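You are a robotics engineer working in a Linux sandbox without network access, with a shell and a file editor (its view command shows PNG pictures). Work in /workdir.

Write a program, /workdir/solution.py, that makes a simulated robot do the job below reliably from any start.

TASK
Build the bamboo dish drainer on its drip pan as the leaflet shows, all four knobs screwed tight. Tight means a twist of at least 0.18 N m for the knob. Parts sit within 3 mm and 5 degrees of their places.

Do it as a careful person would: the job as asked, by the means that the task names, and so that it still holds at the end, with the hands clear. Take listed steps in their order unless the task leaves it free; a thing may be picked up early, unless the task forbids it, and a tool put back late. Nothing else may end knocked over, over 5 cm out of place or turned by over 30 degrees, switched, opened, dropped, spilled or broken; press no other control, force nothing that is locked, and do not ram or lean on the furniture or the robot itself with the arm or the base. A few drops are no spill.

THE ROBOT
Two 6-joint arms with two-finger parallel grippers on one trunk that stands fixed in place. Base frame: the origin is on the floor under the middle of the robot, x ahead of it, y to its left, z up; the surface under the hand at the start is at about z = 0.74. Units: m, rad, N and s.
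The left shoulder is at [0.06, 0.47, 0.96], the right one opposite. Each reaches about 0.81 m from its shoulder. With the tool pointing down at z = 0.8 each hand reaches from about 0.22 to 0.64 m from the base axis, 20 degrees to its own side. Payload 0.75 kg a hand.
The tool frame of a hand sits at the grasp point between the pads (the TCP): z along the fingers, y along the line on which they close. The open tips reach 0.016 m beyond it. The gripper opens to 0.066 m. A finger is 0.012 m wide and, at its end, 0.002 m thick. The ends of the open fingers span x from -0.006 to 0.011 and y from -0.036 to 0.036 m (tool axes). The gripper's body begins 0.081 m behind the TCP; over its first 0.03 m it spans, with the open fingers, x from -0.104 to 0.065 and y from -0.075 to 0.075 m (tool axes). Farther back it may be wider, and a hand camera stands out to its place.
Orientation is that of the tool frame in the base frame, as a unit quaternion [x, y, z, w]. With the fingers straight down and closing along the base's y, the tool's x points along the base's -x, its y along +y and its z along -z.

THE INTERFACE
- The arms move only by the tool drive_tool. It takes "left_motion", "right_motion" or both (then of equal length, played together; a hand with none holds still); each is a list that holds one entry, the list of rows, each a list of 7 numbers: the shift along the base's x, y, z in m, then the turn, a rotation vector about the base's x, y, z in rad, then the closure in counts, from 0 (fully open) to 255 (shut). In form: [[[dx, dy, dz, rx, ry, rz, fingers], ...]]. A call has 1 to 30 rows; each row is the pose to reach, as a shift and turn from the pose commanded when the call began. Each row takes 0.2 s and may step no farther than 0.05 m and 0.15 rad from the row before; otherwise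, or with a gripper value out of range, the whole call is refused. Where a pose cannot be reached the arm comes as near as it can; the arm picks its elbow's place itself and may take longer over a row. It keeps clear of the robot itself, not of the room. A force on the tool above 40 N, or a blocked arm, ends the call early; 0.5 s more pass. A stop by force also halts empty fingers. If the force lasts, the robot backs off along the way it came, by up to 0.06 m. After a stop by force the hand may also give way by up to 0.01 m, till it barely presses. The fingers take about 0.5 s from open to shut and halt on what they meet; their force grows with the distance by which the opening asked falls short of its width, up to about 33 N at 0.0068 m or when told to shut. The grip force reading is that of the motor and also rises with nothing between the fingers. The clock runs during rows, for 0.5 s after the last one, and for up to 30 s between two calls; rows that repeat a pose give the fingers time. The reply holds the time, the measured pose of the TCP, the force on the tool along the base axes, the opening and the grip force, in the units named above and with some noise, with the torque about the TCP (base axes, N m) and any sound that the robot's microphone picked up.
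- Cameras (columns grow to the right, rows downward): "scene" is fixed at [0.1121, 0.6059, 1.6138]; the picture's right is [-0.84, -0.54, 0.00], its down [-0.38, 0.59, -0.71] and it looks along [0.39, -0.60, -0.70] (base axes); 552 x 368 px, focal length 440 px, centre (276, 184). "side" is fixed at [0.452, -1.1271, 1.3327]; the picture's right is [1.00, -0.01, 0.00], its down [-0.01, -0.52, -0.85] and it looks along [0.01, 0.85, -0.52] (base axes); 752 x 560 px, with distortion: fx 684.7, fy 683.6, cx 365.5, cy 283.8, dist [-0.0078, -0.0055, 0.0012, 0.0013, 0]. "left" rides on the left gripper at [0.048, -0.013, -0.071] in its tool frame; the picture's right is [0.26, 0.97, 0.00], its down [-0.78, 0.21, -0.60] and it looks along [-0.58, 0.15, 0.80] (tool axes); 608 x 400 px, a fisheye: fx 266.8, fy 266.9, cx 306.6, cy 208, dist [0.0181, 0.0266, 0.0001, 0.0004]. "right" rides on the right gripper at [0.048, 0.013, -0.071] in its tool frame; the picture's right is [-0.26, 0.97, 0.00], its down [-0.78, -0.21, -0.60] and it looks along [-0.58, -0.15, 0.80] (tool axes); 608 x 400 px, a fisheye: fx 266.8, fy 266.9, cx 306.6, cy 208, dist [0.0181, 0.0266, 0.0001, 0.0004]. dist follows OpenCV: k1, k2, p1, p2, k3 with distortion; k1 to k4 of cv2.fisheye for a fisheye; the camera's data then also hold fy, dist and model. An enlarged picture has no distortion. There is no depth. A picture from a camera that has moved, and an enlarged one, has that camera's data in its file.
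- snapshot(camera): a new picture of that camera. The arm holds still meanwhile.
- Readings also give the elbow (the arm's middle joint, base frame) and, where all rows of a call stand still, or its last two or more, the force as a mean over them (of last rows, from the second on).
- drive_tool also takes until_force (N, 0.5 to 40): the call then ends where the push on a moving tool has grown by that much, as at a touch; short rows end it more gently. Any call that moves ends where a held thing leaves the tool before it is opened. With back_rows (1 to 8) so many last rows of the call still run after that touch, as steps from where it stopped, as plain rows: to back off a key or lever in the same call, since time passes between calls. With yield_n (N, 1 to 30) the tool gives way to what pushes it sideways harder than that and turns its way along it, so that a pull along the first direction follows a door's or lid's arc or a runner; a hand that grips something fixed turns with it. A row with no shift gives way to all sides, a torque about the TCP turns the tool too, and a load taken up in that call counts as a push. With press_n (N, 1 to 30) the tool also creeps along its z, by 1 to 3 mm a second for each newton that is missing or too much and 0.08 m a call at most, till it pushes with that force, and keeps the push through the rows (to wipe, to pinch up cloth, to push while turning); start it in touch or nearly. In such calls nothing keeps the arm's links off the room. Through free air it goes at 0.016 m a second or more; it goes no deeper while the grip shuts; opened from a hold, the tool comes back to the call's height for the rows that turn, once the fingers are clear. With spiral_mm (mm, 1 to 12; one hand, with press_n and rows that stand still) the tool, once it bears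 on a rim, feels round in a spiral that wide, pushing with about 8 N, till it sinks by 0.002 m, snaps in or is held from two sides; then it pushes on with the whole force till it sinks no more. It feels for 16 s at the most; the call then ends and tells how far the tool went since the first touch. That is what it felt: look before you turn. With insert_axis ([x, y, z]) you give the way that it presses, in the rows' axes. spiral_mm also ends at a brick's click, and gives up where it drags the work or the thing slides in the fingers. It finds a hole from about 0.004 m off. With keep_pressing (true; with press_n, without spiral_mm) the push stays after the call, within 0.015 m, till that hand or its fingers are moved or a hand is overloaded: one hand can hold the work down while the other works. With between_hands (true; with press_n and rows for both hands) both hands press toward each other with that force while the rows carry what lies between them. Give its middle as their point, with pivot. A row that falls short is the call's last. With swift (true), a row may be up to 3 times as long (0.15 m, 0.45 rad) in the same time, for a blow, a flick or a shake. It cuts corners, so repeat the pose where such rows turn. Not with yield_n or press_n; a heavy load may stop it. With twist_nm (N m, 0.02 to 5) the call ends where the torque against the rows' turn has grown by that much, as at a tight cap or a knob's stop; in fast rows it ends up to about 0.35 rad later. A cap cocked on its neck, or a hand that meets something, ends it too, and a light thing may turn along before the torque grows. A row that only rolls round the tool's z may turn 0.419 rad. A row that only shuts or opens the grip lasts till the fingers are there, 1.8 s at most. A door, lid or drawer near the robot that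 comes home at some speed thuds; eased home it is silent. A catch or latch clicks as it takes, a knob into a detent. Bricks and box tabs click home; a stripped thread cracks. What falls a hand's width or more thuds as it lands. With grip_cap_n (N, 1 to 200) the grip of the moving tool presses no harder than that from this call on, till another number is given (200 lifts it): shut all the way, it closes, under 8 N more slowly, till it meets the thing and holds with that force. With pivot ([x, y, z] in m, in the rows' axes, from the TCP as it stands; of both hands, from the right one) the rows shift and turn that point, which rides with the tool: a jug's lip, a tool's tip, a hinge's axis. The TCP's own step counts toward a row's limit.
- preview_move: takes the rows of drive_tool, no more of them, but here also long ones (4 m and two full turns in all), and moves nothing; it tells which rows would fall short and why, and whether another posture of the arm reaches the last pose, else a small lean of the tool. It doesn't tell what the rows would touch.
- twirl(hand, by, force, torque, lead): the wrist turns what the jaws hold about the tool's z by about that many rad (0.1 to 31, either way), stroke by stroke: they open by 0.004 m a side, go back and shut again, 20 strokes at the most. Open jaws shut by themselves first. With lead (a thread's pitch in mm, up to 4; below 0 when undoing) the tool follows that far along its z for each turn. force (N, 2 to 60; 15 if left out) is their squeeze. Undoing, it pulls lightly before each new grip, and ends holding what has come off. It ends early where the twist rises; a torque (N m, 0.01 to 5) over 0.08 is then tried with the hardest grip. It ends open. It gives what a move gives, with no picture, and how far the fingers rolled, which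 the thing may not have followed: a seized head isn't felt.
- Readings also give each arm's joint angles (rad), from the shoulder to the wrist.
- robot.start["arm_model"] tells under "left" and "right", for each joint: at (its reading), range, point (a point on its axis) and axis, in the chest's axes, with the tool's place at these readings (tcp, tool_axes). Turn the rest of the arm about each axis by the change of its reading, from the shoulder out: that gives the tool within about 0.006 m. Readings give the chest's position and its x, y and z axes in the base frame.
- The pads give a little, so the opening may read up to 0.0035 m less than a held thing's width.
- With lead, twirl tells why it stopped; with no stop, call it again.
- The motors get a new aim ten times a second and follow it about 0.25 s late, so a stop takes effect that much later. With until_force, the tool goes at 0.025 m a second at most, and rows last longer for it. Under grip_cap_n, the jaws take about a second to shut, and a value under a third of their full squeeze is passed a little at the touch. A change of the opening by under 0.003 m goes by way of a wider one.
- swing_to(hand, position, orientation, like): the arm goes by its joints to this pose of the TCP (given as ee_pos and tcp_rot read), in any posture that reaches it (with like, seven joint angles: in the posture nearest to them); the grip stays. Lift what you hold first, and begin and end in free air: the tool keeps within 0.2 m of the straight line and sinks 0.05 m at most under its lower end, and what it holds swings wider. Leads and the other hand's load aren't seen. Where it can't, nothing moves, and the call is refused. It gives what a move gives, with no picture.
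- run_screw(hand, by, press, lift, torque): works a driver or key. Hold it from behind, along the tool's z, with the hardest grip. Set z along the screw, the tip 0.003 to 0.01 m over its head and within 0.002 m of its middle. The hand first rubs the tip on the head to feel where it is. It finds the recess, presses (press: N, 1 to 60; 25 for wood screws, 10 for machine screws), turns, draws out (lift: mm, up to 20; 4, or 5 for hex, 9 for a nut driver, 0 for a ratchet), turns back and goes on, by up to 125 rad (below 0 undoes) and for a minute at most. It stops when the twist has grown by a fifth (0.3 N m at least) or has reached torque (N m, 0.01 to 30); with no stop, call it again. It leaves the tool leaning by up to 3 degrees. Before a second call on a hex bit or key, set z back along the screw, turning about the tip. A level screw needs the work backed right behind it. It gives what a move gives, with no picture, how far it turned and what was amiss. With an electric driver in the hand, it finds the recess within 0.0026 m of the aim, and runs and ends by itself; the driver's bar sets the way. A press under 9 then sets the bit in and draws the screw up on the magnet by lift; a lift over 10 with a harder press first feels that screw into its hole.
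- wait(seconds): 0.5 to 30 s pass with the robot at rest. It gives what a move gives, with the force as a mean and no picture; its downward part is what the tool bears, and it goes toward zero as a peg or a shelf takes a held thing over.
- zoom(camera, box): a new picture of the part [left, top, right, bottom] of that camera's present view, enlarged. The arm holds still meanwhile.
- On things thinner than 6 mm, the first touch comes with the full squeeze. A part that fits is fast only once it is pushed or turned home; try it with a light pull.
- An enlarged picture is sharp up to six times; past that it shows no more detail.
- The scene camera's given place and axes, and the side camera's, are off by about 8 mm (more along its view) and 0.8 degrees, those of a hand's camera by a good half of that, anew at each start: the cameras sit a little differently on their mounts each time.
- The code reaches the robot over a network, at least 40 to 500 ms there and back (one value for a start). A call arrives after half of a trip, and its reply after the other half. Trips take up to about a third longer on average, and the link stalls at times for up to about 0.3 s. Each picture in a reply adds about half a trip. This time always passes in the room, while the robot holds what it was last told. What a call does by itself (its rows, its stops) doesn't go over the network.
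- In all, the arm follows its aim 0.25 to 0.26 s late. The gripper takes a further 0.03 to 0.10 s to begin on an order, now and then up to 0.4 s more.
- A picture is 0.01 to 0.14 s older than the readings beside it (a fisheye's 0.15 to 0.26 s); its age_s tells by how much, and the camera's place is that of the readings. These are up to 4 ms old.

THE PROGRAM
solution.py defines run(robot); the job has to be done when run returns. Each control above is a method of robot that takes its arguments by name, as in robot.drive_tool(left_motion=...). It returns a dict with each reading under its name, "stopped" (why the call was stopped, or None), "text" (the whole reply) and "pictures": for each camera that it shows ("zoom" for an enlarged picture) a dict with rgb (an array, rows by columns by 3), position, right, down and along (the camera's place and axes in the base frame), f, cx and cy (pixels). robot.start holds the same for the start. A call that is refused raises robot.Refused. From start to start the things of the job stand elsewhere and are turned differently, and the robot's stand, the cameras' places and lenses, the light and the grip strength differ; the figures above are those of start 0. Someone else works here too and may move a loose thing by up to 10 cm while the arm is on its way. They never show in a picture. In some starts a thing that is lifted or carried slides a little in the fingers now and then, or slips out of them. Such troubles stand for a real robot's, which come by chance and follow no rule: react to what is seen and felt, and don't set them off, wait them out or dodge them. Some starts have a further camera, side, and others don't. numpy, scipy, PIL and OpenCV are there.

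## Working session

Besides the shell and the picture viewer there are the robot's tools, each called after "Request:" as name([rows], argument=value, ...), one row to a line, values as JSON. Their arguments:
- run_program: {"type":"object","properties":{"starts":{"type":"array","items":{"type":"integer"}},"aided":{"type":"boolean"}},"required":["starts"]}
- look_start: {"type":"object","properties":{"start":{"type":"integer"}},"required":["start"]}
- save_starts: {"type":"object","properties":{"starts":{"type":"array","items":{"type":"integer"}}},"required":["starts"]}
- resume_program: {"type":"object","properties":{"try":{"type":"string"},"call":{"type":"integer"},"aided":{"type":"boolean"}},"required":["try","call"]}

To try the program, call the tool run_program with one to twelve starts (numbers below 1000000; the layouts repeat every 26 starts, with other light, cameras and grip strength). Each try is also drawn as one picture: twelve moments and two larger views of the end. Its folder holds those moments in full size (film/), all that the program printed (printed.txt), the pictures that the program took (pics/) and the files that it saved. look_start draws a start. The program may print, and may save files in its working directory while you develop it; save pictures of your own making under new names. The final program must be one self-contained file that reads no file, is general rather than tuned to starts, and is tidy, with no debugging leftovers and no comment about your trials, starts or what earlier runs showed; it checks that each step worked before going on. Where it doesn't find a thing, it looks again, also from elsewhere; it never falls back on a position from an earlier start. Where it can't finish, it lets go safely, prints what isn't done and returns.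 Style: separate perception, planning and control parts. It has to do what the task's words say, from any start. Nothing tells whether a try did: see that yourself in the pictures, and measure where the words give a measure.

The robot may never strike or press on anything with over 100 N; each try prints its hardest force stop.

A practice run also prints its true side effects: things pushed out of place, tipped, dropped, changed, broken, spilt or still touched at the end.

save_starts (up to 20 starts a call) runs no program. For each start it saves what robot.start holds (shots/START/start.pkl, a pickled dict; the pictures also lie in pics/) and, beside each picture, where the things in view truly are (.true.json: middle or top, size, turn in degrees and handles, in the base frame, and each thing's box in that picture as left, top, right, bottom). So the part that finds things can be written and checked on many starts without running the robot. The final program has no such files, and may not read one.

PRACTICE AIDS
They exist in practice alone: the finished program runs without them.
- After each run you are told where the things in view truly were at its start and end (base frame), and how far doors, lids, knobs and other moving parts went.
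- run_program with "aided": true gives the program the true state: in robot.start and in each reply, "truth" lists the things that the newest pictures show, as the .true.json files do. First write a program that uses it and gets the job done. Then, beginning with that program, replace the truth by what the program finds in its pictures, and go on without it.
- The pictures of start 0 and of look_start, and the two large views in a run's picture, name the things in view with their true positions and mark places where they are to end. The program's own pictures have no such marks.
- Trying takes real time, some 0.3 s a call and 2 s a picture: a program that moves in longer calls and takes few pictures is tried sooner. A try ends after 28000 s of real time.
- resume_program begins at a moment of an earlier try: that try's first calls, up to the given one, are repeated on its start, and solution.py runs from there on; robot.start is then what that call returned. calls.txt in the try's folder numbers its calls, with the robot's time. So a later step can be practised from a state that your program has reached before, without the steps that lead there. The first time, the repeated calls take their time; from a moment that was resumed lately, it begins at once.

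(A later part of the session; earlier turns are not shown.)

View /workdir/pics/m1.png

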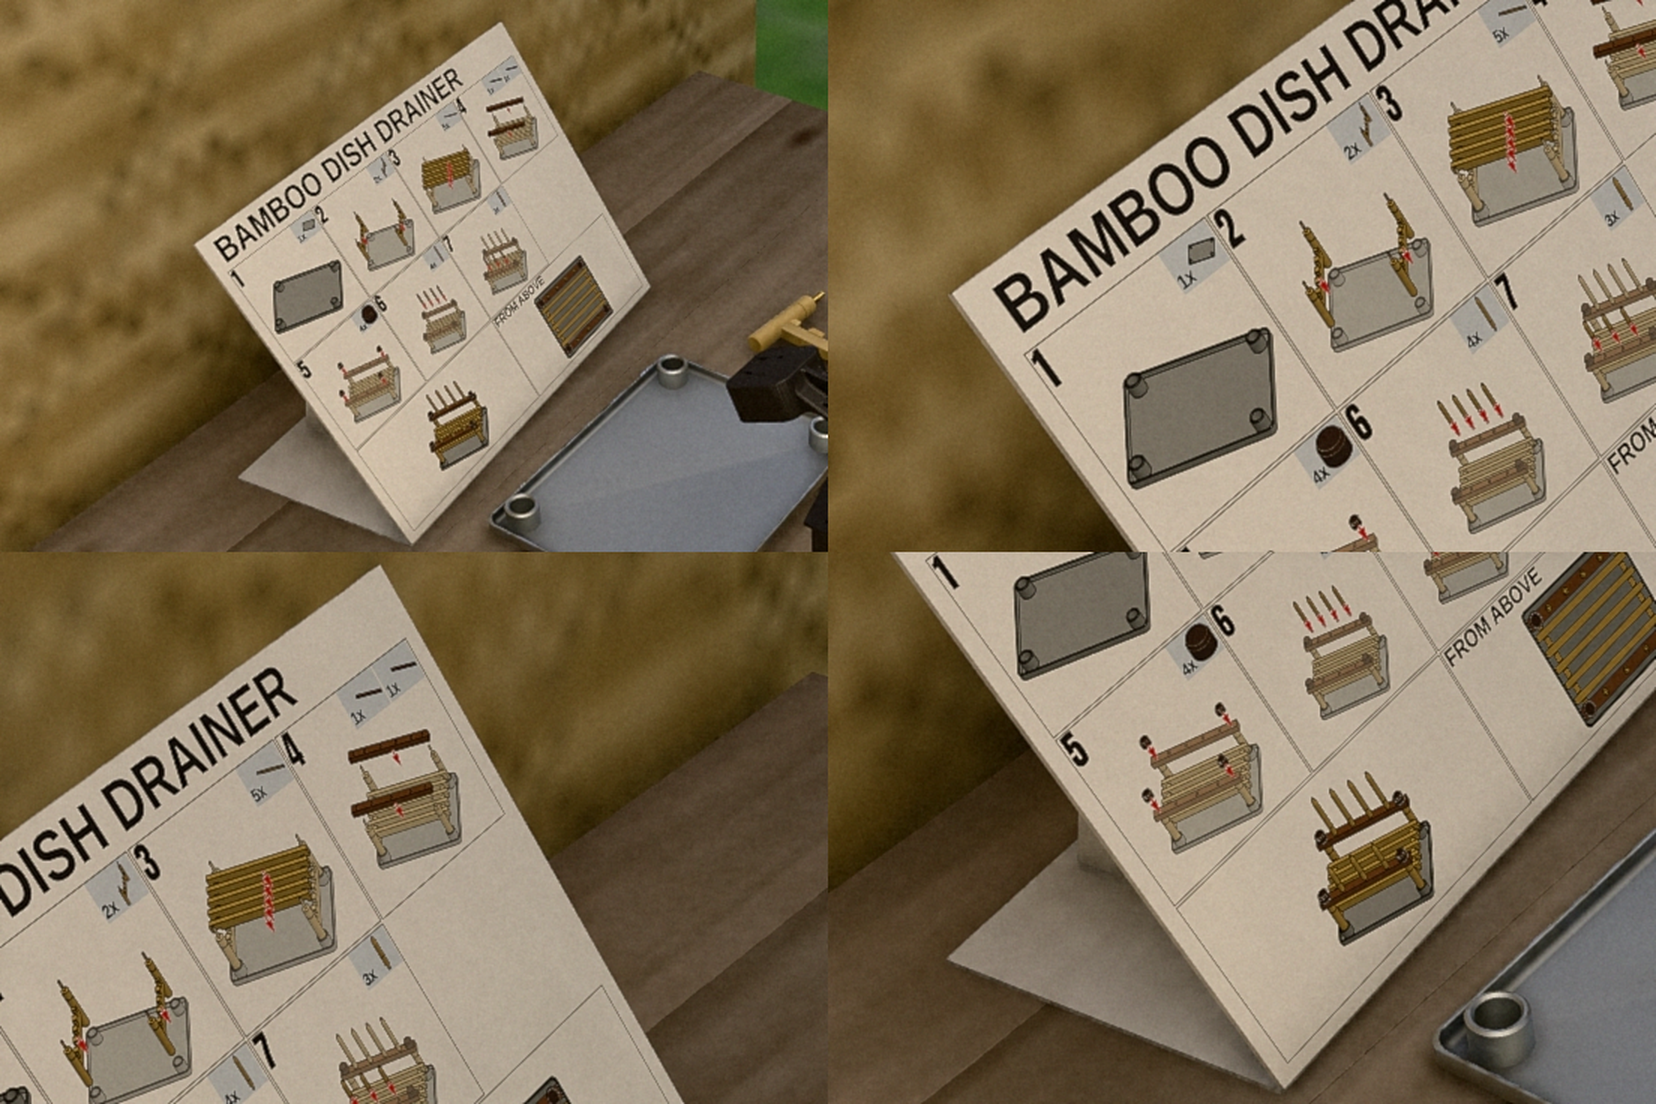

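View /workdir/pics/m2.png

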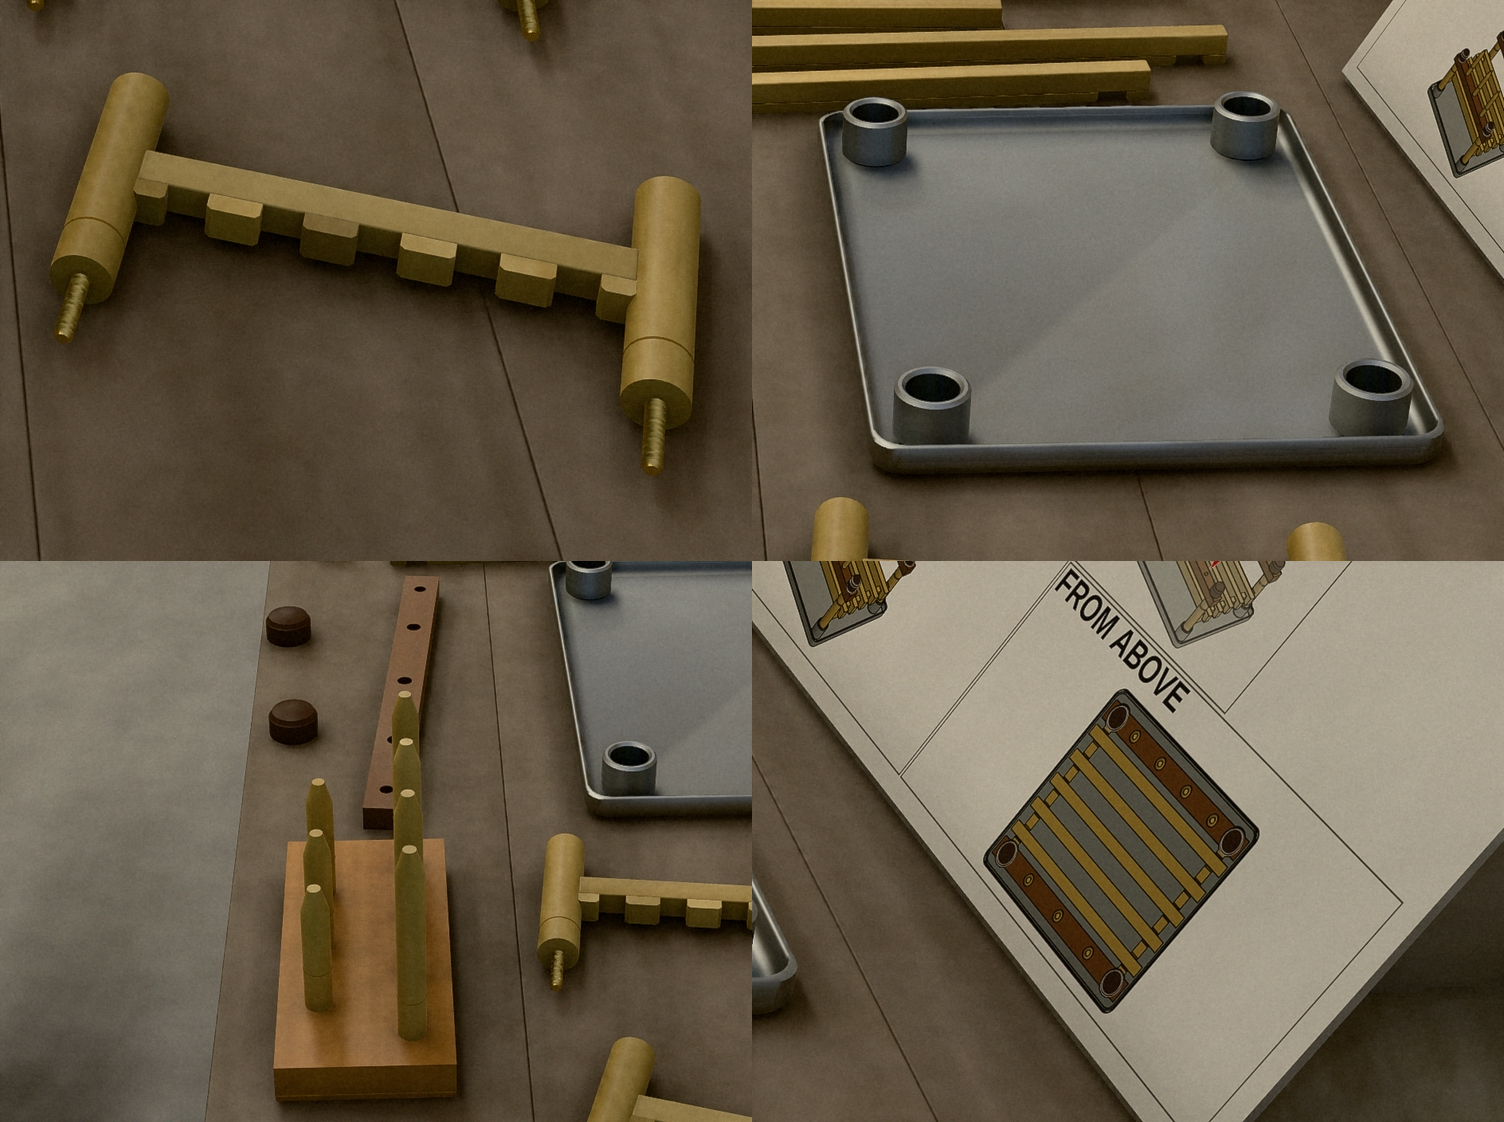

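```bash
cd /workdir; cat > /workdir/mont.py <<'EOF'
import sys
from PIL import Image, ImageDraw
def montage(ims, cols, out, scale=1.0, labels=None):
    ims=[Image.open(i).convert('RGB') if isinstance(i,str) else (i if isinstance(i,Image.Image) else Image.fromarray(i)) for i in ims]
    w=max(i.width for i in ims); h=max(i.height for i in ims)
    rows=(len(ims)+cols-1)//cols
    m=Image.new('RGB',(w*cols,h*rows))
    for k,i in enumerate(ims):
        m.paste(i,((k%cols)*w,(k//cols)*h))
        if labels: ImageDraw.Draw(m).text(((k%cols)*w+3,(k//cols)*h+3),str(labels[k]),fill=(0,255,255))
    if scale!=1: m=m.resize((int(m.width*scale),int(m.height*scale)),Image.LANCZOS)
    m.save(out)
if __name__=='__main__':
    import os
    montage(sys.argv[4:],int(sys.argv[2]),sys.argv[1],float(sys.argv[3]),[os.path.basename(a) for a in sys.argv[4:]])
EOF
python3 -c "
import pickle
from mont import montage
S=[pickle.load(open(f'shots/{i}/start.pkl','rb')) for i in range(13)]
montage([s['pictures']['scene']['rgb'] for s in S[1:]],3,'pics/m1.png',1.0,list(range(1,13)))
for i,s in enumerate(S):
    print(i,list(s['pictures']),s['left_ee_pos'],s['right_ee_pos'],s['chest position'])
    for c in s['pictures']:
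        p=s['pictures'][c]; print('   ',c,p['position'],p['along'],p['f'],p['cx'],p['cy'],p.get('dist'),p['rgb'].shape)
"; cat shots/1/pics/000_scene.true.json | head -c 1500
```

```text
0 ['scene', 'right', 'left', 'side'] [0.3481, 0.0526, 0.9732] [0.4627, -0.3437, 0.9846] [0.0001, -0.0001, 0.9602]
    scene [0.1121 0.6059 1.6138] [ 0.3873 -0.5989 -0.701 ] 440.3 276.0 184.0 None (368, 552, 3)
    right [ 0.4159 -0.3305  1.0558] [ 0.5674 -0.1577 -0.8082] 266.8 306.6 208.0 [0.0181 0.0266 0.0001 0.0004] (400, 608, 3)
    left [0.3002 0.0403 1.0452] [ 0.5699  0.1611 -0.8057] 266.8 306.6 208.0 [0.0181 0.0266 0.0001 0.0004] (400, 608, 3)
    side [ 0.452  -1.1271  1.3327] [ 0.0108  0.8543 -0.5197] 684.7 365.5 283.8 [-0.0078 -0.0055  0.0012  0.0013  0.    ] (560, 752, 3)
1 ['scene', 'right', 'left', 'side'] [0.2874, 0.0197, 1.0393] [0.4191, -0.3224, 1.0444] [-0.0, -0.0001, 0.9599]
    scene [0.327  0.4087 1.7346] [ 0.1263 -0.5031 -0.855 ] 349.9 276.0 184.0 None (368, 552, 3)
    right [ 0.372  -0.3094  1.1158] [ 0.5665 -0.1581 -0.8087] 266.8 306.6 208.0 [0.0181 0.0266 0.0001 0.0004] (400, 608, 3)
    left [0.2406 0.0056 1.1113] [ 0.5716  0.1619 -0.8044] 266.8 306.6 208.0 [0.0181 0.0266 0.0001 0.0004] (400, 608, 3)
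    side [-0.0683 -0.9956  1.2648] [ 0.5634  0.7122 -0.4187] 757.2 365.5 283.8 [-0.0078 -0.0055  0.0012  0.0013  0.    ] (560, 752, 3)
2 ['scene', 'right', 'left', 'side'] [0.2822, 0.0576, 1.0492] [0.4192, -0.3631, 1.0454] [-0.0001, 0.0, 0.9601]
    scene [0.9344 0.3872 1.5935] [-0.4779 -0.4739 -0.7396] 339.3 276.0 184.0 None (368, 552, 3)
    right [ 0.372  -0.3506  1.1167] [ 0.5689 -0.1537 -0.8079] 266.8 306.6 208.0 [0.0181 0.0266 0.0001 0.0004] (400, 608, 3)
    left [0.2359 0.0449 1.1212] [ 0.5713  0.1605 -0.8049] 266.8 306.6 208.0 [0.0181 0.0266 0.0001 0.0004] (400, 608, 3)
    side [ 0.3219 -1.0472  1.2528] [ 0.0505  0.8718 -0.4873] 616.4 365.5 283.8 [-0.0078 -0.0055  0.0012  0.0013  0.    ] (560, 752, 3)
3 ['scene', 'right', 'left', 'side'] [0.3285, 0.1288, 1.0277] [0.3047, -0.1791, 1.0763] [-0.0, 0.0, 0.9602]
    scene [0.3694 0.6093 1.7074] [ 0.1119 -0.561  -0.8202] 329.0 276.0 184.0 None (368, 552, 3)
    right [ 0.2573 -0.1659  1.1471] [ 0.5721 -0.1599 -0.8044] 266.8 306.6 208.0 [0.0181 0.0266 0.0001 0.0004] (400, 608, 3)
    left [0.2805 0.1165 1.0995] [ 0.5695  0.1608 -0.8061] 266.8 306.6 208.0 [0.0181 0.0266 0.0001 0.0004] (400, 608, 3)
    side [ 0.1635 -0.9635  1.2982] [ 0.318   0.8122 -0.489 ] 722.5 365.5 283.8 [-0.0078 -0.0055  0.0012  0.0013  0.    ] (560, 752, 3)
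4 ['scene', 'right', 'left', 'side'] [0.3448, 0.071, 0.9889] [0.346, -0.2323, 1.003] [0.0, -0.0, 0.9598]
    scene [-0.7555 -1.0494  1.9287] [ 0.6785  0.4482 -0.582 ] 505.5 276.0 184.0 None (368, 552, 3)
    right [ 0.2992 -0.219   1.0742] [ 0.5678 -0.1568 -0.8081] 266.8 306.6 208.0 [0.0181 0.0266 0.0001 0.0004] (400, 608, 3)
    left [0.2966 0.0576 1.0606] [ 0.5701  0.1617 -0.8054] 266.8 306.6 208.0 [0.0181 0.0266 0.0001 0.0004] (400, 608, 3)
    side [-0.0488 -1.0244  1.289 ] [ 0.5198  0.7274 -0.448 ] 757.2 365.5 283.8 [-0.0078 -0.0055  0.0012  0.0013  0.    ] (560, 752, 3)
5 ['scene', 'right', 'left', 'side'] [0.3496, 0.0393, 1.0172] [0.3554, -0.2193, 1.042] [-0.0001, 0.0002, 0.9602]
    scene [-0.1475 -0.7034  2.0607] [ 0.4076  0.4101 -0.8159] 505.5 276.0 184.0 None (368, 552, 3)
    right [ 0.3081 -0.206   1.1132] [ 0.5672 -0.1584 -0.8081] 266.8 306.6 208.0 [0.0181 0.0266 0.0001 0.0004] (400, 608, 3)
    left [0.3026 0.0267 1.0886] [ 0.568   0.1629 -0.8067] 266.8 306.6 208.0 [0.0181 0.0266 0.0001 0.0004] (400, 608, 3)
    side [0.0922 1.6416 1.291 ] [ 0.2399 -0.9398 -0.2432] 757.2 365.5 283.8 [-0.0078 -0.0055  0.0012  0.0013  0.    ] (560, 752, 3)
6 ['scene', 'right', 'left', 'side'] [0.3311, 0.1213, 1.0369] [0.3172, -0.1552, 1.0436] [-0.0001, -0.0001, 0.9603]
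    scene [ 0.2925 -0.9287  1.4502] [ 0.1619  0.7321 -0.6616] 382.5 276.0 184.0 None (368, 552, 3)
    right [ 0.2696 -0.1416  1.1147] [ 0.5694 -0.162  -0.8059] 266.8 306.6 208.0 [0.0181 0.0266 0.0001 0.0004] (400, 608, 3)
    left [0.2843 0.1072 1.1085] [ 0.5692  0.1582 -0.8068] 266.8 306.6 208.0 [0.0181 0.0266 0.0001 0.0004] (400, 608, 3)
    side [0.0744 0.8238 1.1015] [ 0.5228 -0.8025 -0.2875] 757.2 365.5 283.8 [-0.0078 -0.0055  0.0012  0.0013  0.    ] (560, 752, 3)
7 ['scene', 'right', 'left', 'side'] [0.2701, 0.1029, 1.061] [0.3979, -0.2284, 0.9985] [0.0, 0.0001, 0.96]
    scene [ 0.1478 -0.8869  2.0171] [ 0.2794  0.4996 -0.82  ] 505.5 276.0 184.0 None (368, 552, 3)
    right [ 0.3509 -0.2153  1.0696] [ 0.5686 -0.1587 -0.8071] 266.8 306.6 208.0 [0.0181 0.0266 0.0001 0.0004] (400, 608, 3)
    left [0.2231 0.0902 1.1327] [ 0.5734  0.1619 -0.8032] 266.8 306.6 208.0 [0.0181 0.0266 0.0001 0.0004] (400, 608, 3)
    side [ 0.0057 -0.94    1.2749] [ 0.5358  0.7321 -0.4206] 757.2 365.5 283.8 [-0.0078 -0.0055  0.0012  0.0013  0.    ] (560, 752, 3)
8 ['scene', 'right', 'left', 'side'] [0.3755, 0.1822, 1.0] [0.3337, -0.1139, 0.9816] [-0.0, -0.0001, 0.9601]
    scene [-0.128  -0.6486  1.9913] [ 0.4637  0.3905 -0.7953] 505.5 276.0 184.0 None (368, 552, 3)
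    right [ 0.2861 -0.1002  1.0524] [ 0.5705 -0.1633 -0.8049] 266.8 306.6 208.0 [0.0181 0.0266 0.0001 0.0004] (400, 608, 3)
    left [0.3292 0.1687 1.0718] [ 0.5689  0.1592 -0.8068] 266.8 306.6 208.0 [0.0181 0.0266 0.0001 0.0004] (400, 608, 3)
    side [0.2218 0.9298 1.1403] [ 0.3494 -0.8749 -0.3355] 678.0 365.5 283.8 [-0.0078 -0.0055  0.0012  0.0013  0.    ] (560, 752, 3)
9 ['scene', 'right', 'left', 'side'] [0.4323, 0.3028, 0.9982] [0.2803, -0.064, 0.9474] [-0.0002, -0.0003, 0.9601]
    scene [ 0.8675 -0.7218  1.4503] [-0.4059  0.6311 -0.6611] 427.0 276.0 184.0 None (368, 552, 3)
    right [ 0.233  -0.0507  1.0184] [ 0.5703 -0.1621 -0.8052] 266.8 306.6 208.0 [0.0181 0.0266 0.0001 0.0004] (400, 608, 3)
    left [0.3858 0.2903 1.0702] [ 0.5679  0.1557 -0.8082] 266.8 306.6 208.0 [0.0181 0.0266 0.0001 0.0004] (400, 608, 3)
    side [0.0978 1.6652 1.3436] [ 0.2244 -0.9294 -0.2931] 757.2 365.5 283.8 [-0.0078 -0.0055  0.0012  0.0013  0.    ] (560, 752, 3)
10 ['scene', 'right', 'left', 'side'] [0.3445, 0.0729, 1.0207] [0.3553, -0.2192, 0.9946] [0.0, 0.0001, 0.9601]
    scene [-0.0863 -0.8399  1.9522] [ 0.4186  0.4647 -0.7802] 505.5 276.0 184.0 None (368, 552, 3)
    right [ 0.3076 -0.2061  1.0659] [ 0.5688 -0.1589 -0.8069] 266.8 306.6 208.0 [0.0181 0.0266 0.0001 0.0004] (400, 608, 3)
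    left [0.2982 0.0592 1.0927] [ 0.5686  0.1606 -0.8068] 266.8 306.6 208.0 [0.0181 0.0266 0.0001 0.0004] (400, 608, 3)
    side [0.0377 0.8711 1.242 ] [ 0.4521 -0.7976 -0.3993] 640.7 365.5 283.8 [-0.0078 -0.0055  0.0012  0.0013  0.    ] (560, 752, 3)
11 ['scene', 'right', 'left', 'side'] [0.3428, 0.0812, 1.0087] [0.3838, -0.1623, 0.9829] [-0.0002, 0.0, 0.96]
    scene [0.0111 0.5027 1.6078] [ 0.4053 -0.5376 -0.7394] 446.2 276.0 184.0 None (368, 552, 3)
    right [ 0.3362 -0.1486  1.0538] [ 0.5679 -0.1582 -0.8077] 266.8 306.6 208.0 [0.0181 0.0266 0.0001 0.0004] (400, 608, 3)
    left [0.2955 0.0666 1.0805] [ 0.5688  0.1619 -0.8065] 266.8 306.6 208.0 [0.0181 0.0266 0.0001 0.0004] (400, 608, 3)
    side [ 0.2274 -1.015   1.0665] [ 0.2952  0.9244 -0.2414] 652.1 365.5 283.8 [-0.0078 -0.0055  0.0012  0.0013  0.    ] (560, 752, 3)
12 ['scene', 'right', 'left', 'side'] [0.35, 0.0337, 0.9851] [0.3167, -0.3264, 1.0758] [0.0002, -0.0001, 0.96]
    scene [-0.0149 -0.937   1.4096] [ 0.4994  0.6461 -0.5772] 505.5 276.0 184.0 None (368, 552, 3)
    right [ 0.2697 -0.3133  1.1469] [ 0.5693 -0.1567 -0.8071] 266.8 306.6 208.0 [0.0181 0.0266 0.0001 0.0004] (400, 608, 3)
    left [0.302  0.0213 1.057 ] [ 0.5694  0.1605 -0.8062] 266.8 306.6 208.0 [0.0181 0.0266 0.0001 0.0004] (400, 608, 3)
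    side [-0.0273  1.0422  1.2595] [ 0.3852 -0.8608 -0.3327] 757.2 365.5 283.8 [-0.0078 -0.0055  0.0012  0.0013  0.    ] (560, 752, 3)
{"time_s": 0.0, "things": [{"name": "drip pan", "centre": [0.582, -0.189, 0.753], "size": [0.28, 0.22, 0.026], "yaw": -93.0, "tilt": 0, "foot_top_z": [0.74, 0.766], "box": [201, 137, 288, 219]}, {"name": "end frame", "centre": [0.574, -0.437, 0.75], "size": [0.02, 0.19, 0.113], "yaw": -86.0, "tilt": 90, "foot_top_z": [0.74, 0.76], "box": [239, 107, 294, 138]}, {"name": "end frame", "centre": [0.645, -0.607, 0.75], "size": [0.02, 0.19, 0.113], "yaw": -76.0, "tilt": 90, "foot_top_z": [0.74, 0.76], "box": [237, 77, 285, 99]}, {"name": "slat", "centre": [0.559, -0.012, 0.748], "size": [0.266, 0.012, 0.016], "yaw": 2.0, "tilt": 0, "foot_top_z": [0.74, 0.756], "box": [196, 212, 279, 233]}, {"name": "slat", "centre": [0.523, 0.025, 0.748], "size": [0.266, 0.012, 0.016], "yaw": 2.0, "tilt": 0, "foot_top_z": [0.74, 0.756], "box": [203, 224, 288, 247]}, {"name": "slat", "centre": [0.55, 0.062, 0.748], "size": [0.266, 0.012, 0.016], "yaw": 0.0, "tilt": 0, "foot_top_z": [0.74, 0.756], "box": [191, 232, 276, 257]}, {"name": "slat", "centre": [0.671, 0.139, 0.748], "size": [0.266, 0.012, 0.016], "yaw": -9.0, "tilt": 0, "foot_top_z": [0.74, 0.756], "box": [146, 240, 227, 279]}, {"name": "slat", "centre": [0.597, 0.268, 0.748], "size": [0.266, 0.012, 0.016], "yaw": -11.0, "tilt": 0, "foot_top_z": [0.74, 0.756], "box": [151, 286, 238, 333]}, {"name": "four-peg rail", "centre": [0.563, 0.198, 0.747], "size": [0.266, 0.022, 0.014], "yaw": -1.0, "tilt": 0, "foot_top_z": [0.74, 0.754], "box": [16
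```

View /workdir/pics/m1.png

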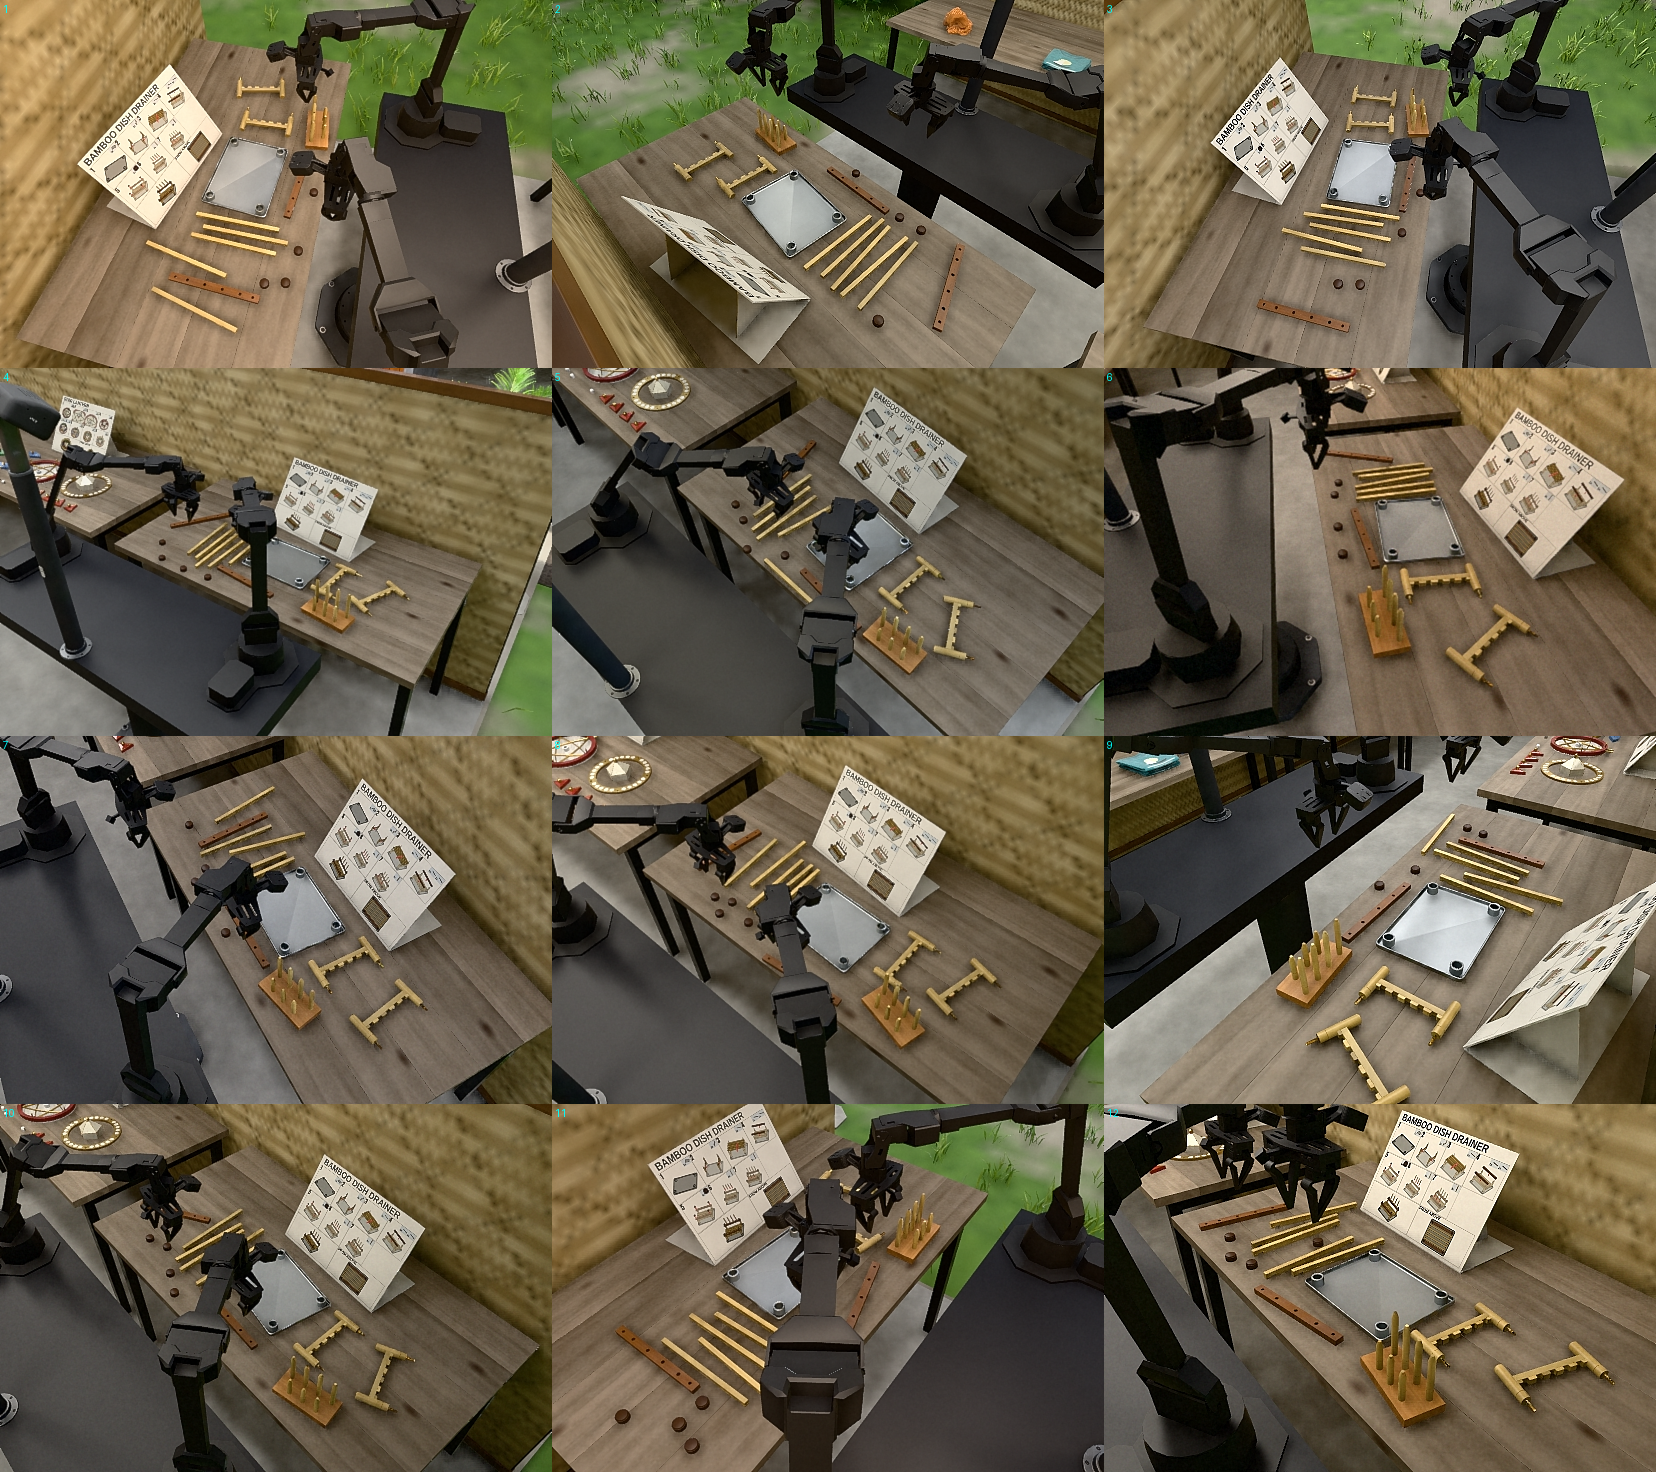

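```bash
cd /workdir; cat > layouts.py <<'EOF'
import json,glob,sys,numpy as np,cv2
from mont import montage
def truth(i):
    T={}
    for f in glob.glob(f'shots/{i}/pics/*.true.json'):
        for t in json.load(open(f))['things']:
            T[(t['name'],tuple(t['centre']))]=t
    return list(T.values())
if __name__=='__main__':
    ims=[];ids=[int(a) for a in sys.argv[1:]]
    for i in ids:
        im=np.full((380,560,3),255,np.uint8)
        P=lambda x,y:(int(280-y*360),int(370-x*360))
        for s in (.47,-.47):
            cv2.circle(im,P(.06,s),4,(0,0,0),-1)
            for r in (.6,.7): cv2.circle(im,P(.06,s),int(r*360),(180,180,180),1)
        for t in truth(i):
            c=np.array(t['centre'][:2]);a=np.radians(t['yaw']);sz=t['size']
            l,w=(sz[2],sz[1]) if t['tilt']>45 else sz[:2]
            u=np.array([np.cos(a),np.sin(a)]);v=np.array([-u[1],u[0]])
            pts=np.array([P(*(c+u*l/2*p+v*w/2*q)) for p,q in((1,1),(1,-1),(-1,-1),(-1,1))])
            col={'slat':(200,150,0),'four-peg rail':(255,0,0),'three-peg rail':(0,0,255)}.get(t['name'],(0,120,0))
            cv2.polylines(im,[pts],True,col,1)
            if t['name']=='end frame': cv2.line(im,P(*c),P(*(c+u*.08)),col,1)
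            if t['name'] in('drip pan','end frame') : print(i,t['name'],t['centre'],t['yaw'],t['size'],end=' | ')
        print(sorted(set((t['name'],tuple(t['size'])) for t in truth(i) if t['name'] not in ('drip pan','end frame','slat','four-peg rail','three-peg rail','long peg','short peg'))))
        ims.append(im)
    montage(ims,3,'pics/m1.png',1,ids)
EOF
python3 layouts.py 0 1 2 3 4 5 6 7 8 9 10 11
```

```text
0 drip pan [0.656, -0.14, 0.753] -90.0 [0.28, 0.22, 0.026] | 0 end frame [0.61, -0.385, 0.75] -97.0 [0.02, 0.19, 0.113] | 0 end frame [0.614, -0.557, 0.75] -108.0 [0.02, 0.19, 0.113] | []
1 drip pan [0.582, -0.189, 0.753] -93.0 [0.28, 0.22, 0.026] | 1 end frame [0.574, -0.437, 0.75] -86.0 [0.02, 0.19, 0.113] | 1 end frame [0.645, -0.607, 0.75] -76.0 [0.02, 0.19, 0.113] | []
2 drip pan [0.541, -0.16, 0.753] -96.0 [0.28, 0.22, 0.026] | 2 end frame [0.554, -0.39, 0.75] -94.0 [0.02, 0.19, 0.113] | 2 end frame [0.618, -0.562, 0.75] -91.0 [0.02, 0.19, 0.113] | []
3 drip pan [0.561, -0.089, 0.753] -87.0 [0.28, 0.22, 0.026] | 3 end frame [0.595, -0.334, 0.75] -81.0 [0.02, 0.19, 0.113] | 3 end frame [0.613, -0.491, 0.75] -86.0 [0.02, 0.19, 0.113] | []
4 drip pan [0.596, -0.213, 0.753] -91.0 [0.28, 0.22, 0.026] | 4 end frame [0.598, -0.435, 0.75] -94.0 [0.02, 0.19, 0.113] | 4 end frame [0.598, -0.607, 0.75] -115.0 [0.02, 0.19, 0.113] | []
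5 drip pan [0.582, -0.092, 0.753] 174.0 [0.28, 0.22, 0.026] | 5 end frame [0.588, -0.308, 0.75] -92.0 [0.02, 0.19, 0.113] | 5 end frame [0.569, -0.495, 0.75] -61.0 [0.02, 0.19, 0.113] | []
6 drip pan [0.579, -0.094, 0.753] -96.0 [0.28, 0.22, 0.026] | 6 end frame [0.575, -0.327, 0.75] -96.0 [0.02, 0.19, 0.113] | 6 end frame [0.628, -0.517, 0.75] -60.0 [0.02, 0.19, 0.113] | []
7 drip pan [0.622, -0.098, 0.753] -93.0 [0.28, 0.22, 0.026] | 7 end frame [0.659, -0.34, 0.75] -91.0 [0.02, 0.19, 0.113] | 7 end frame [0.676, -0.52, 0.75] -81.0 [0.02, 0.19, 0.113] | []
8 drip pan [0.597, -0.047, 0.753] -93.0 [0.28, 0.22, 0.026] | 8 end frame [0.634, -0.296, 0.75] -90.0 [0.02, 0.19, 0.113] | 8 end frame [0.66, -0.47, 0.75] -104.0 [0.02, 0.19, 0.113] | []
9 drip pan [0.558, 0.006, 0.753] -89.0 [0.28, 0.22, 0.026] | 9 end frame [0.6, -0.245, 0.75] -91.0 [0.02, 0.19, 0.113] | 9 end frame [0.592, -0.412, 0.75] -117.0 [0.02, 0.19, 0.113] | []
10 drip pan [0.593, -0.101, 0.753] -100.0 [0.28, 0.22, 0.026] | 10 end frame [0.58, -0.344, 0.75] -88.0 [0.02, 0.19, 0.113] | 10 end frame [0.608, -0.529, 0.75] -66.0 [0.02, 0.19, 0.113] | []
11 drip pan [0.599, -0.098, 0.753] -94.0 [0.28, 0.22, 0.026] | 11 end frame [0.562, -0.335, 0.75] -100.0 [0.02, 0.19, 0.113] | 11 end frame [0.692, -0.497, 0.75] -82.0 [0.02, 0.19, 0.113] | []
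```

View /workdir/pics/m1.png

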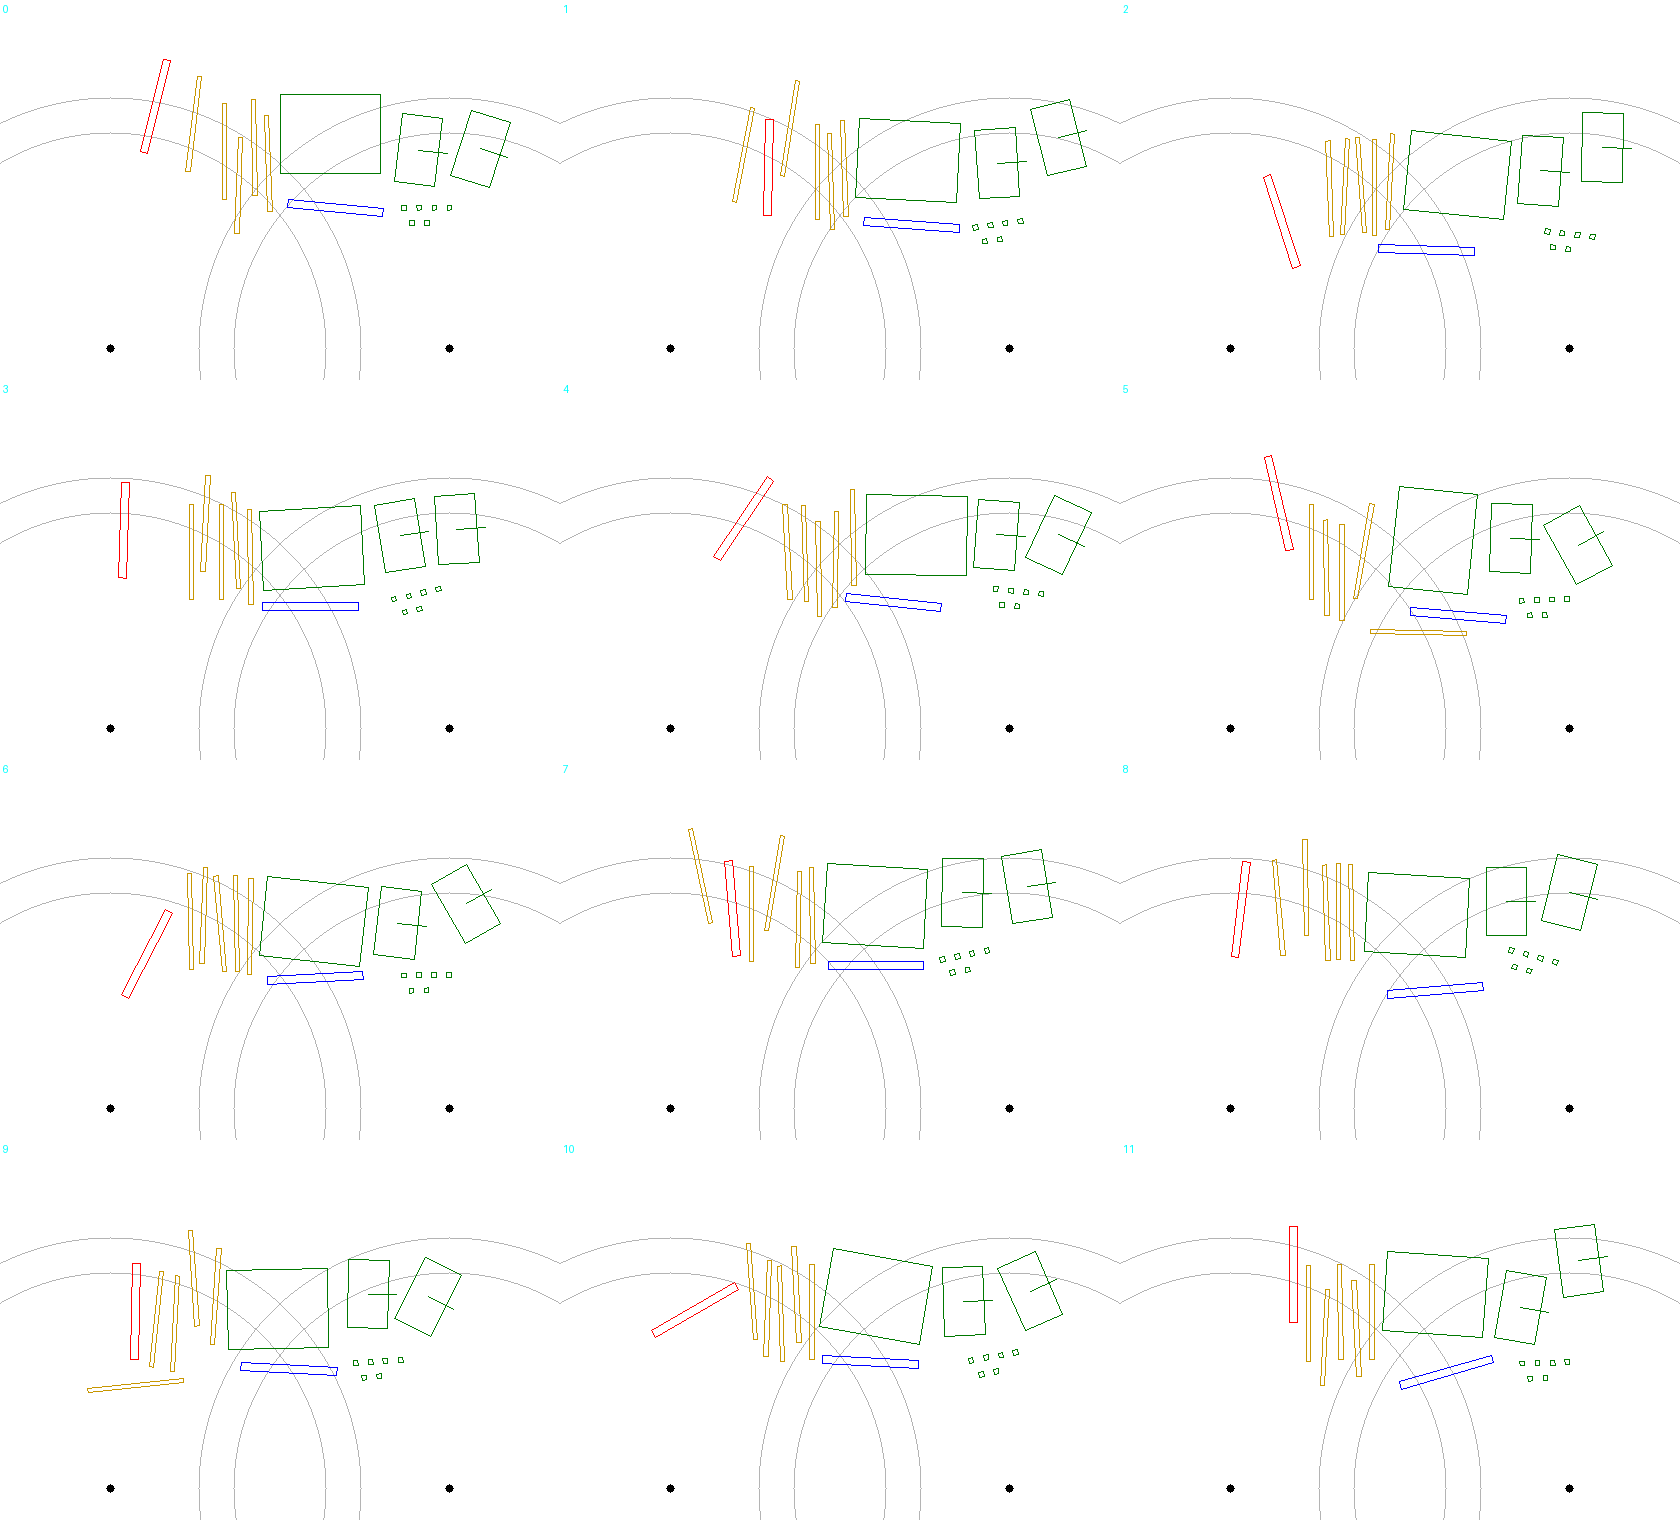

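Request:
save_starts(starts=[13,14,15,16,17,18,19,20,21,22,23,24,25,26,27,31,52,57])

```text
shots/13: start.pkl, pics/000_scene.true.json, pics/000_right.true.json, pics/000_left.true.json, pics/000_side.true.json
shots/14: start.pkl, pics/000_scene.true.json, pics/000_right.true.json, pics/000_left.true.json, pics/000_side.true.json
shots/15: start.pkl, pics/000_scene.true.json, pics/000_right.true.json, pics/000_left.true.json, pics/000_side.true.json
shots/16: start.pkl, pics/000_scene.true.json, pics/000_right.true.json, pics/000_left.true.json, pics/000_side.true.json
shots/17: start.pkl, pics/000_scene.true.json, pics/000_right.true.json, pics/000_left.true.json, pics/000_side.true.json
shots/18: start.pkl, pics/000_scene.true.json, pics/000_right.true.json, pics/000_left.true.json, pics/000_side.true.json
shots/19: start.pkl, pics/000_scene.true.json, pics/000_right.true.json, pics/000_left.true.json, pics/000_side.true.json
shots/20: start.pkl, pics/000_scene.true.json, pics/000_right.true.json, pics/000_left.true.json, pics/000_side.true.json
shots/21: start.pkl, pics/000_scene.true.json, pics/000_right.true.json, pics/000_left.true.json, pics/000_side.true.json
shots/22: start.pkl, pics/000_scene.true.json, pics/000_right.true.json, pics/000_left.true.json, pics/000_side.true.json
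shots/23: start.pkl, pics/000_scene.true.json, pics/000_right.true.json, pics/000_left.true.json, pics/000_side.true.json
shots/24: start.pkl, pics/000_scene.true.json, pics/000_right.true.json, pics/000_left.true.json, pics/000_side.true.json
shots/25: start.pkl, pics/000_scene.true.json, pics/000_right.true.json, pics/000_left.true.json, pics/000_side.true.json
shots/26: start.pkl, pics/000_scene.true.json, pics/000_right.true.json, pics/000_left.true.json, pics/000_side.true.json
shots/27: start.pkl, pics/000_scene.true.json, pics/000_right.true.json, pics/000_left.true.json, pics/000_side.true.json
shots/31: start.pkl, pics/000_scene.true.json, pics/000_right.true.json, pics/000_left.true.json, pics/000_side.true.json
shots/52: start.pkl, pics/000_scene.true.json, pics/000_right.true.json, pics/000_left.true.json, pics/000_side.true.json
shots/57: start.pkl, pics/000_scene.true.json, pics/000_right.true.json, pics/000_left.true.json, pics/000_side.true.json
```

```bash
cd /workdir; python3 layouts.py 12 13 14 15 16 17 18 19 20 21 22 23 24 25 26 | cut -c1-60; python3 -c "
import pickle
from mont import montage
ids=list(range(13,28))
S=[pickle.load(open(f'shots/{i}/start.pkl','rb')) for i in ids]
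montage([s['pictures']['scene']['rgb'] for s in S],3,'pics/m2.png',1.0,ids)
for i,s in zip(ids,S):
    print(i,list(s['pictures']),s['pictures']['scene']['position'],s['pictures']['scene']['f'],s['pictures']['left']['f'])
"
```

```text
12 drip pan [0.55, -0.215, 0.753] -88.0 [0.28, 0.22, 0.026] 
13 drip pan [0.532, -0.15, 0.753] -95.0 [0.28, 0.22, 0.026] 
14 drip pan [0.625, -0.057, 0.753] -94.0 [0.28, 0.22, 0.026]
15 drip pan [0.554, -0.099, 0.753] -90.0 [0.28, 0.22, 0.026]
16 drip pan [0.616, -0.109, 0.753] -89.0 [0.28, 0.22, 0.026]
17 drip pan [0.571, -0.194, 0.753] -90.0 [0.28, 0.22, 0.026]
18 drip pan [0.546, -0.16, 0.753] -90.0 [0.28, 0.22, 0.026] 
19 drip pan [0.511, -0.111, 0.753] -95.0 [0.28, 0.22, 0.026]
20 drip pan [0.565, -0.219, 0.753] -92.0 [0.28, 0.22, 0.026]
21 drip pan [0.61, -0.117, 0.753] -87.0 [0.28, 0.22, 0.026] 
22 drip pan [0.608, -0.167, 0.753] -90.0 [0.28, 0.22, 0.026]
23 drip pan [0.592, -0.093, 0.753] -87.0 [0.28, 0.22, 0.026]
24 drip pan [0.63, -0.058, 0.753] -93.0 [0.28, 0.22, 0.026] 
25 drip pan [0.534, -0.255, 0.753] -85.0 [0.28, 0.22, 0.026]
26 drip pan [0.656, -0.141, 0.753] -90.0 [0.28, 0.22, 0.026]
13 ['scene', 'right', 'left', 'side'] [-0.0197 -1.2812  1.5899] 505.5 266.8
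14 ['scene', 'right', 'left', 'side'] [ 0.1918 -0.8831  1.9234] 505.5 266.8
15 ['scene', 'right', 'left', 'side'] [-0.2587 -0.6946  1.8753] 505.5 266.8
16 ['scene', 'right', 'left', 'side'] [ 0.215  -0.8732  1.5085] 399.2 266.8
17 ['scene', 'right', 'left', 'side'] [ 0.1975 -0.9581  1.4651] 462.3 266.8
18 ['scene', 'right', 'left', 'side'] [ 0.2793 -1.0353  1.4596] 420.1 266.8
19 ['scene', 'right', 'left', 'side'] [ 0.9438 -0.7594  1.4055] 442.0 266.8
20 ['scene', 'right', 'left', 'side'] [0.2555 0.5105 1.7171] 366.8 266.8
21 ['scene', 'right', 'left', 'side'] [-0.1326 -0.7491  1.979 ] 505.5 266.8
22 ['scene', 'right', 'left', 'side'] [0.1702 0.7685 1.9645] 480.7 266.8
23 ['scene', 'right', 'left', 'side'] [0.0069 0.5653 1.5773] 381.7 266.8
24 ['scene', 'right', 'left', 'side'] [0.4579 0.6333 1.5958] 323.8 266.8
25 ['scene', 'right', 'left', 'side'] [-0.0794 -0.9441  1.4133] 505.5 266.8
26 ['scene', 'right', 'left', 'side'] [ 0.2553 -1.0172  1.4827] 426.1 266.8
27 ['scene', 'right', 'left', 'side'] [0.4109 0.6366 1.5138] 362.0 266.8
```

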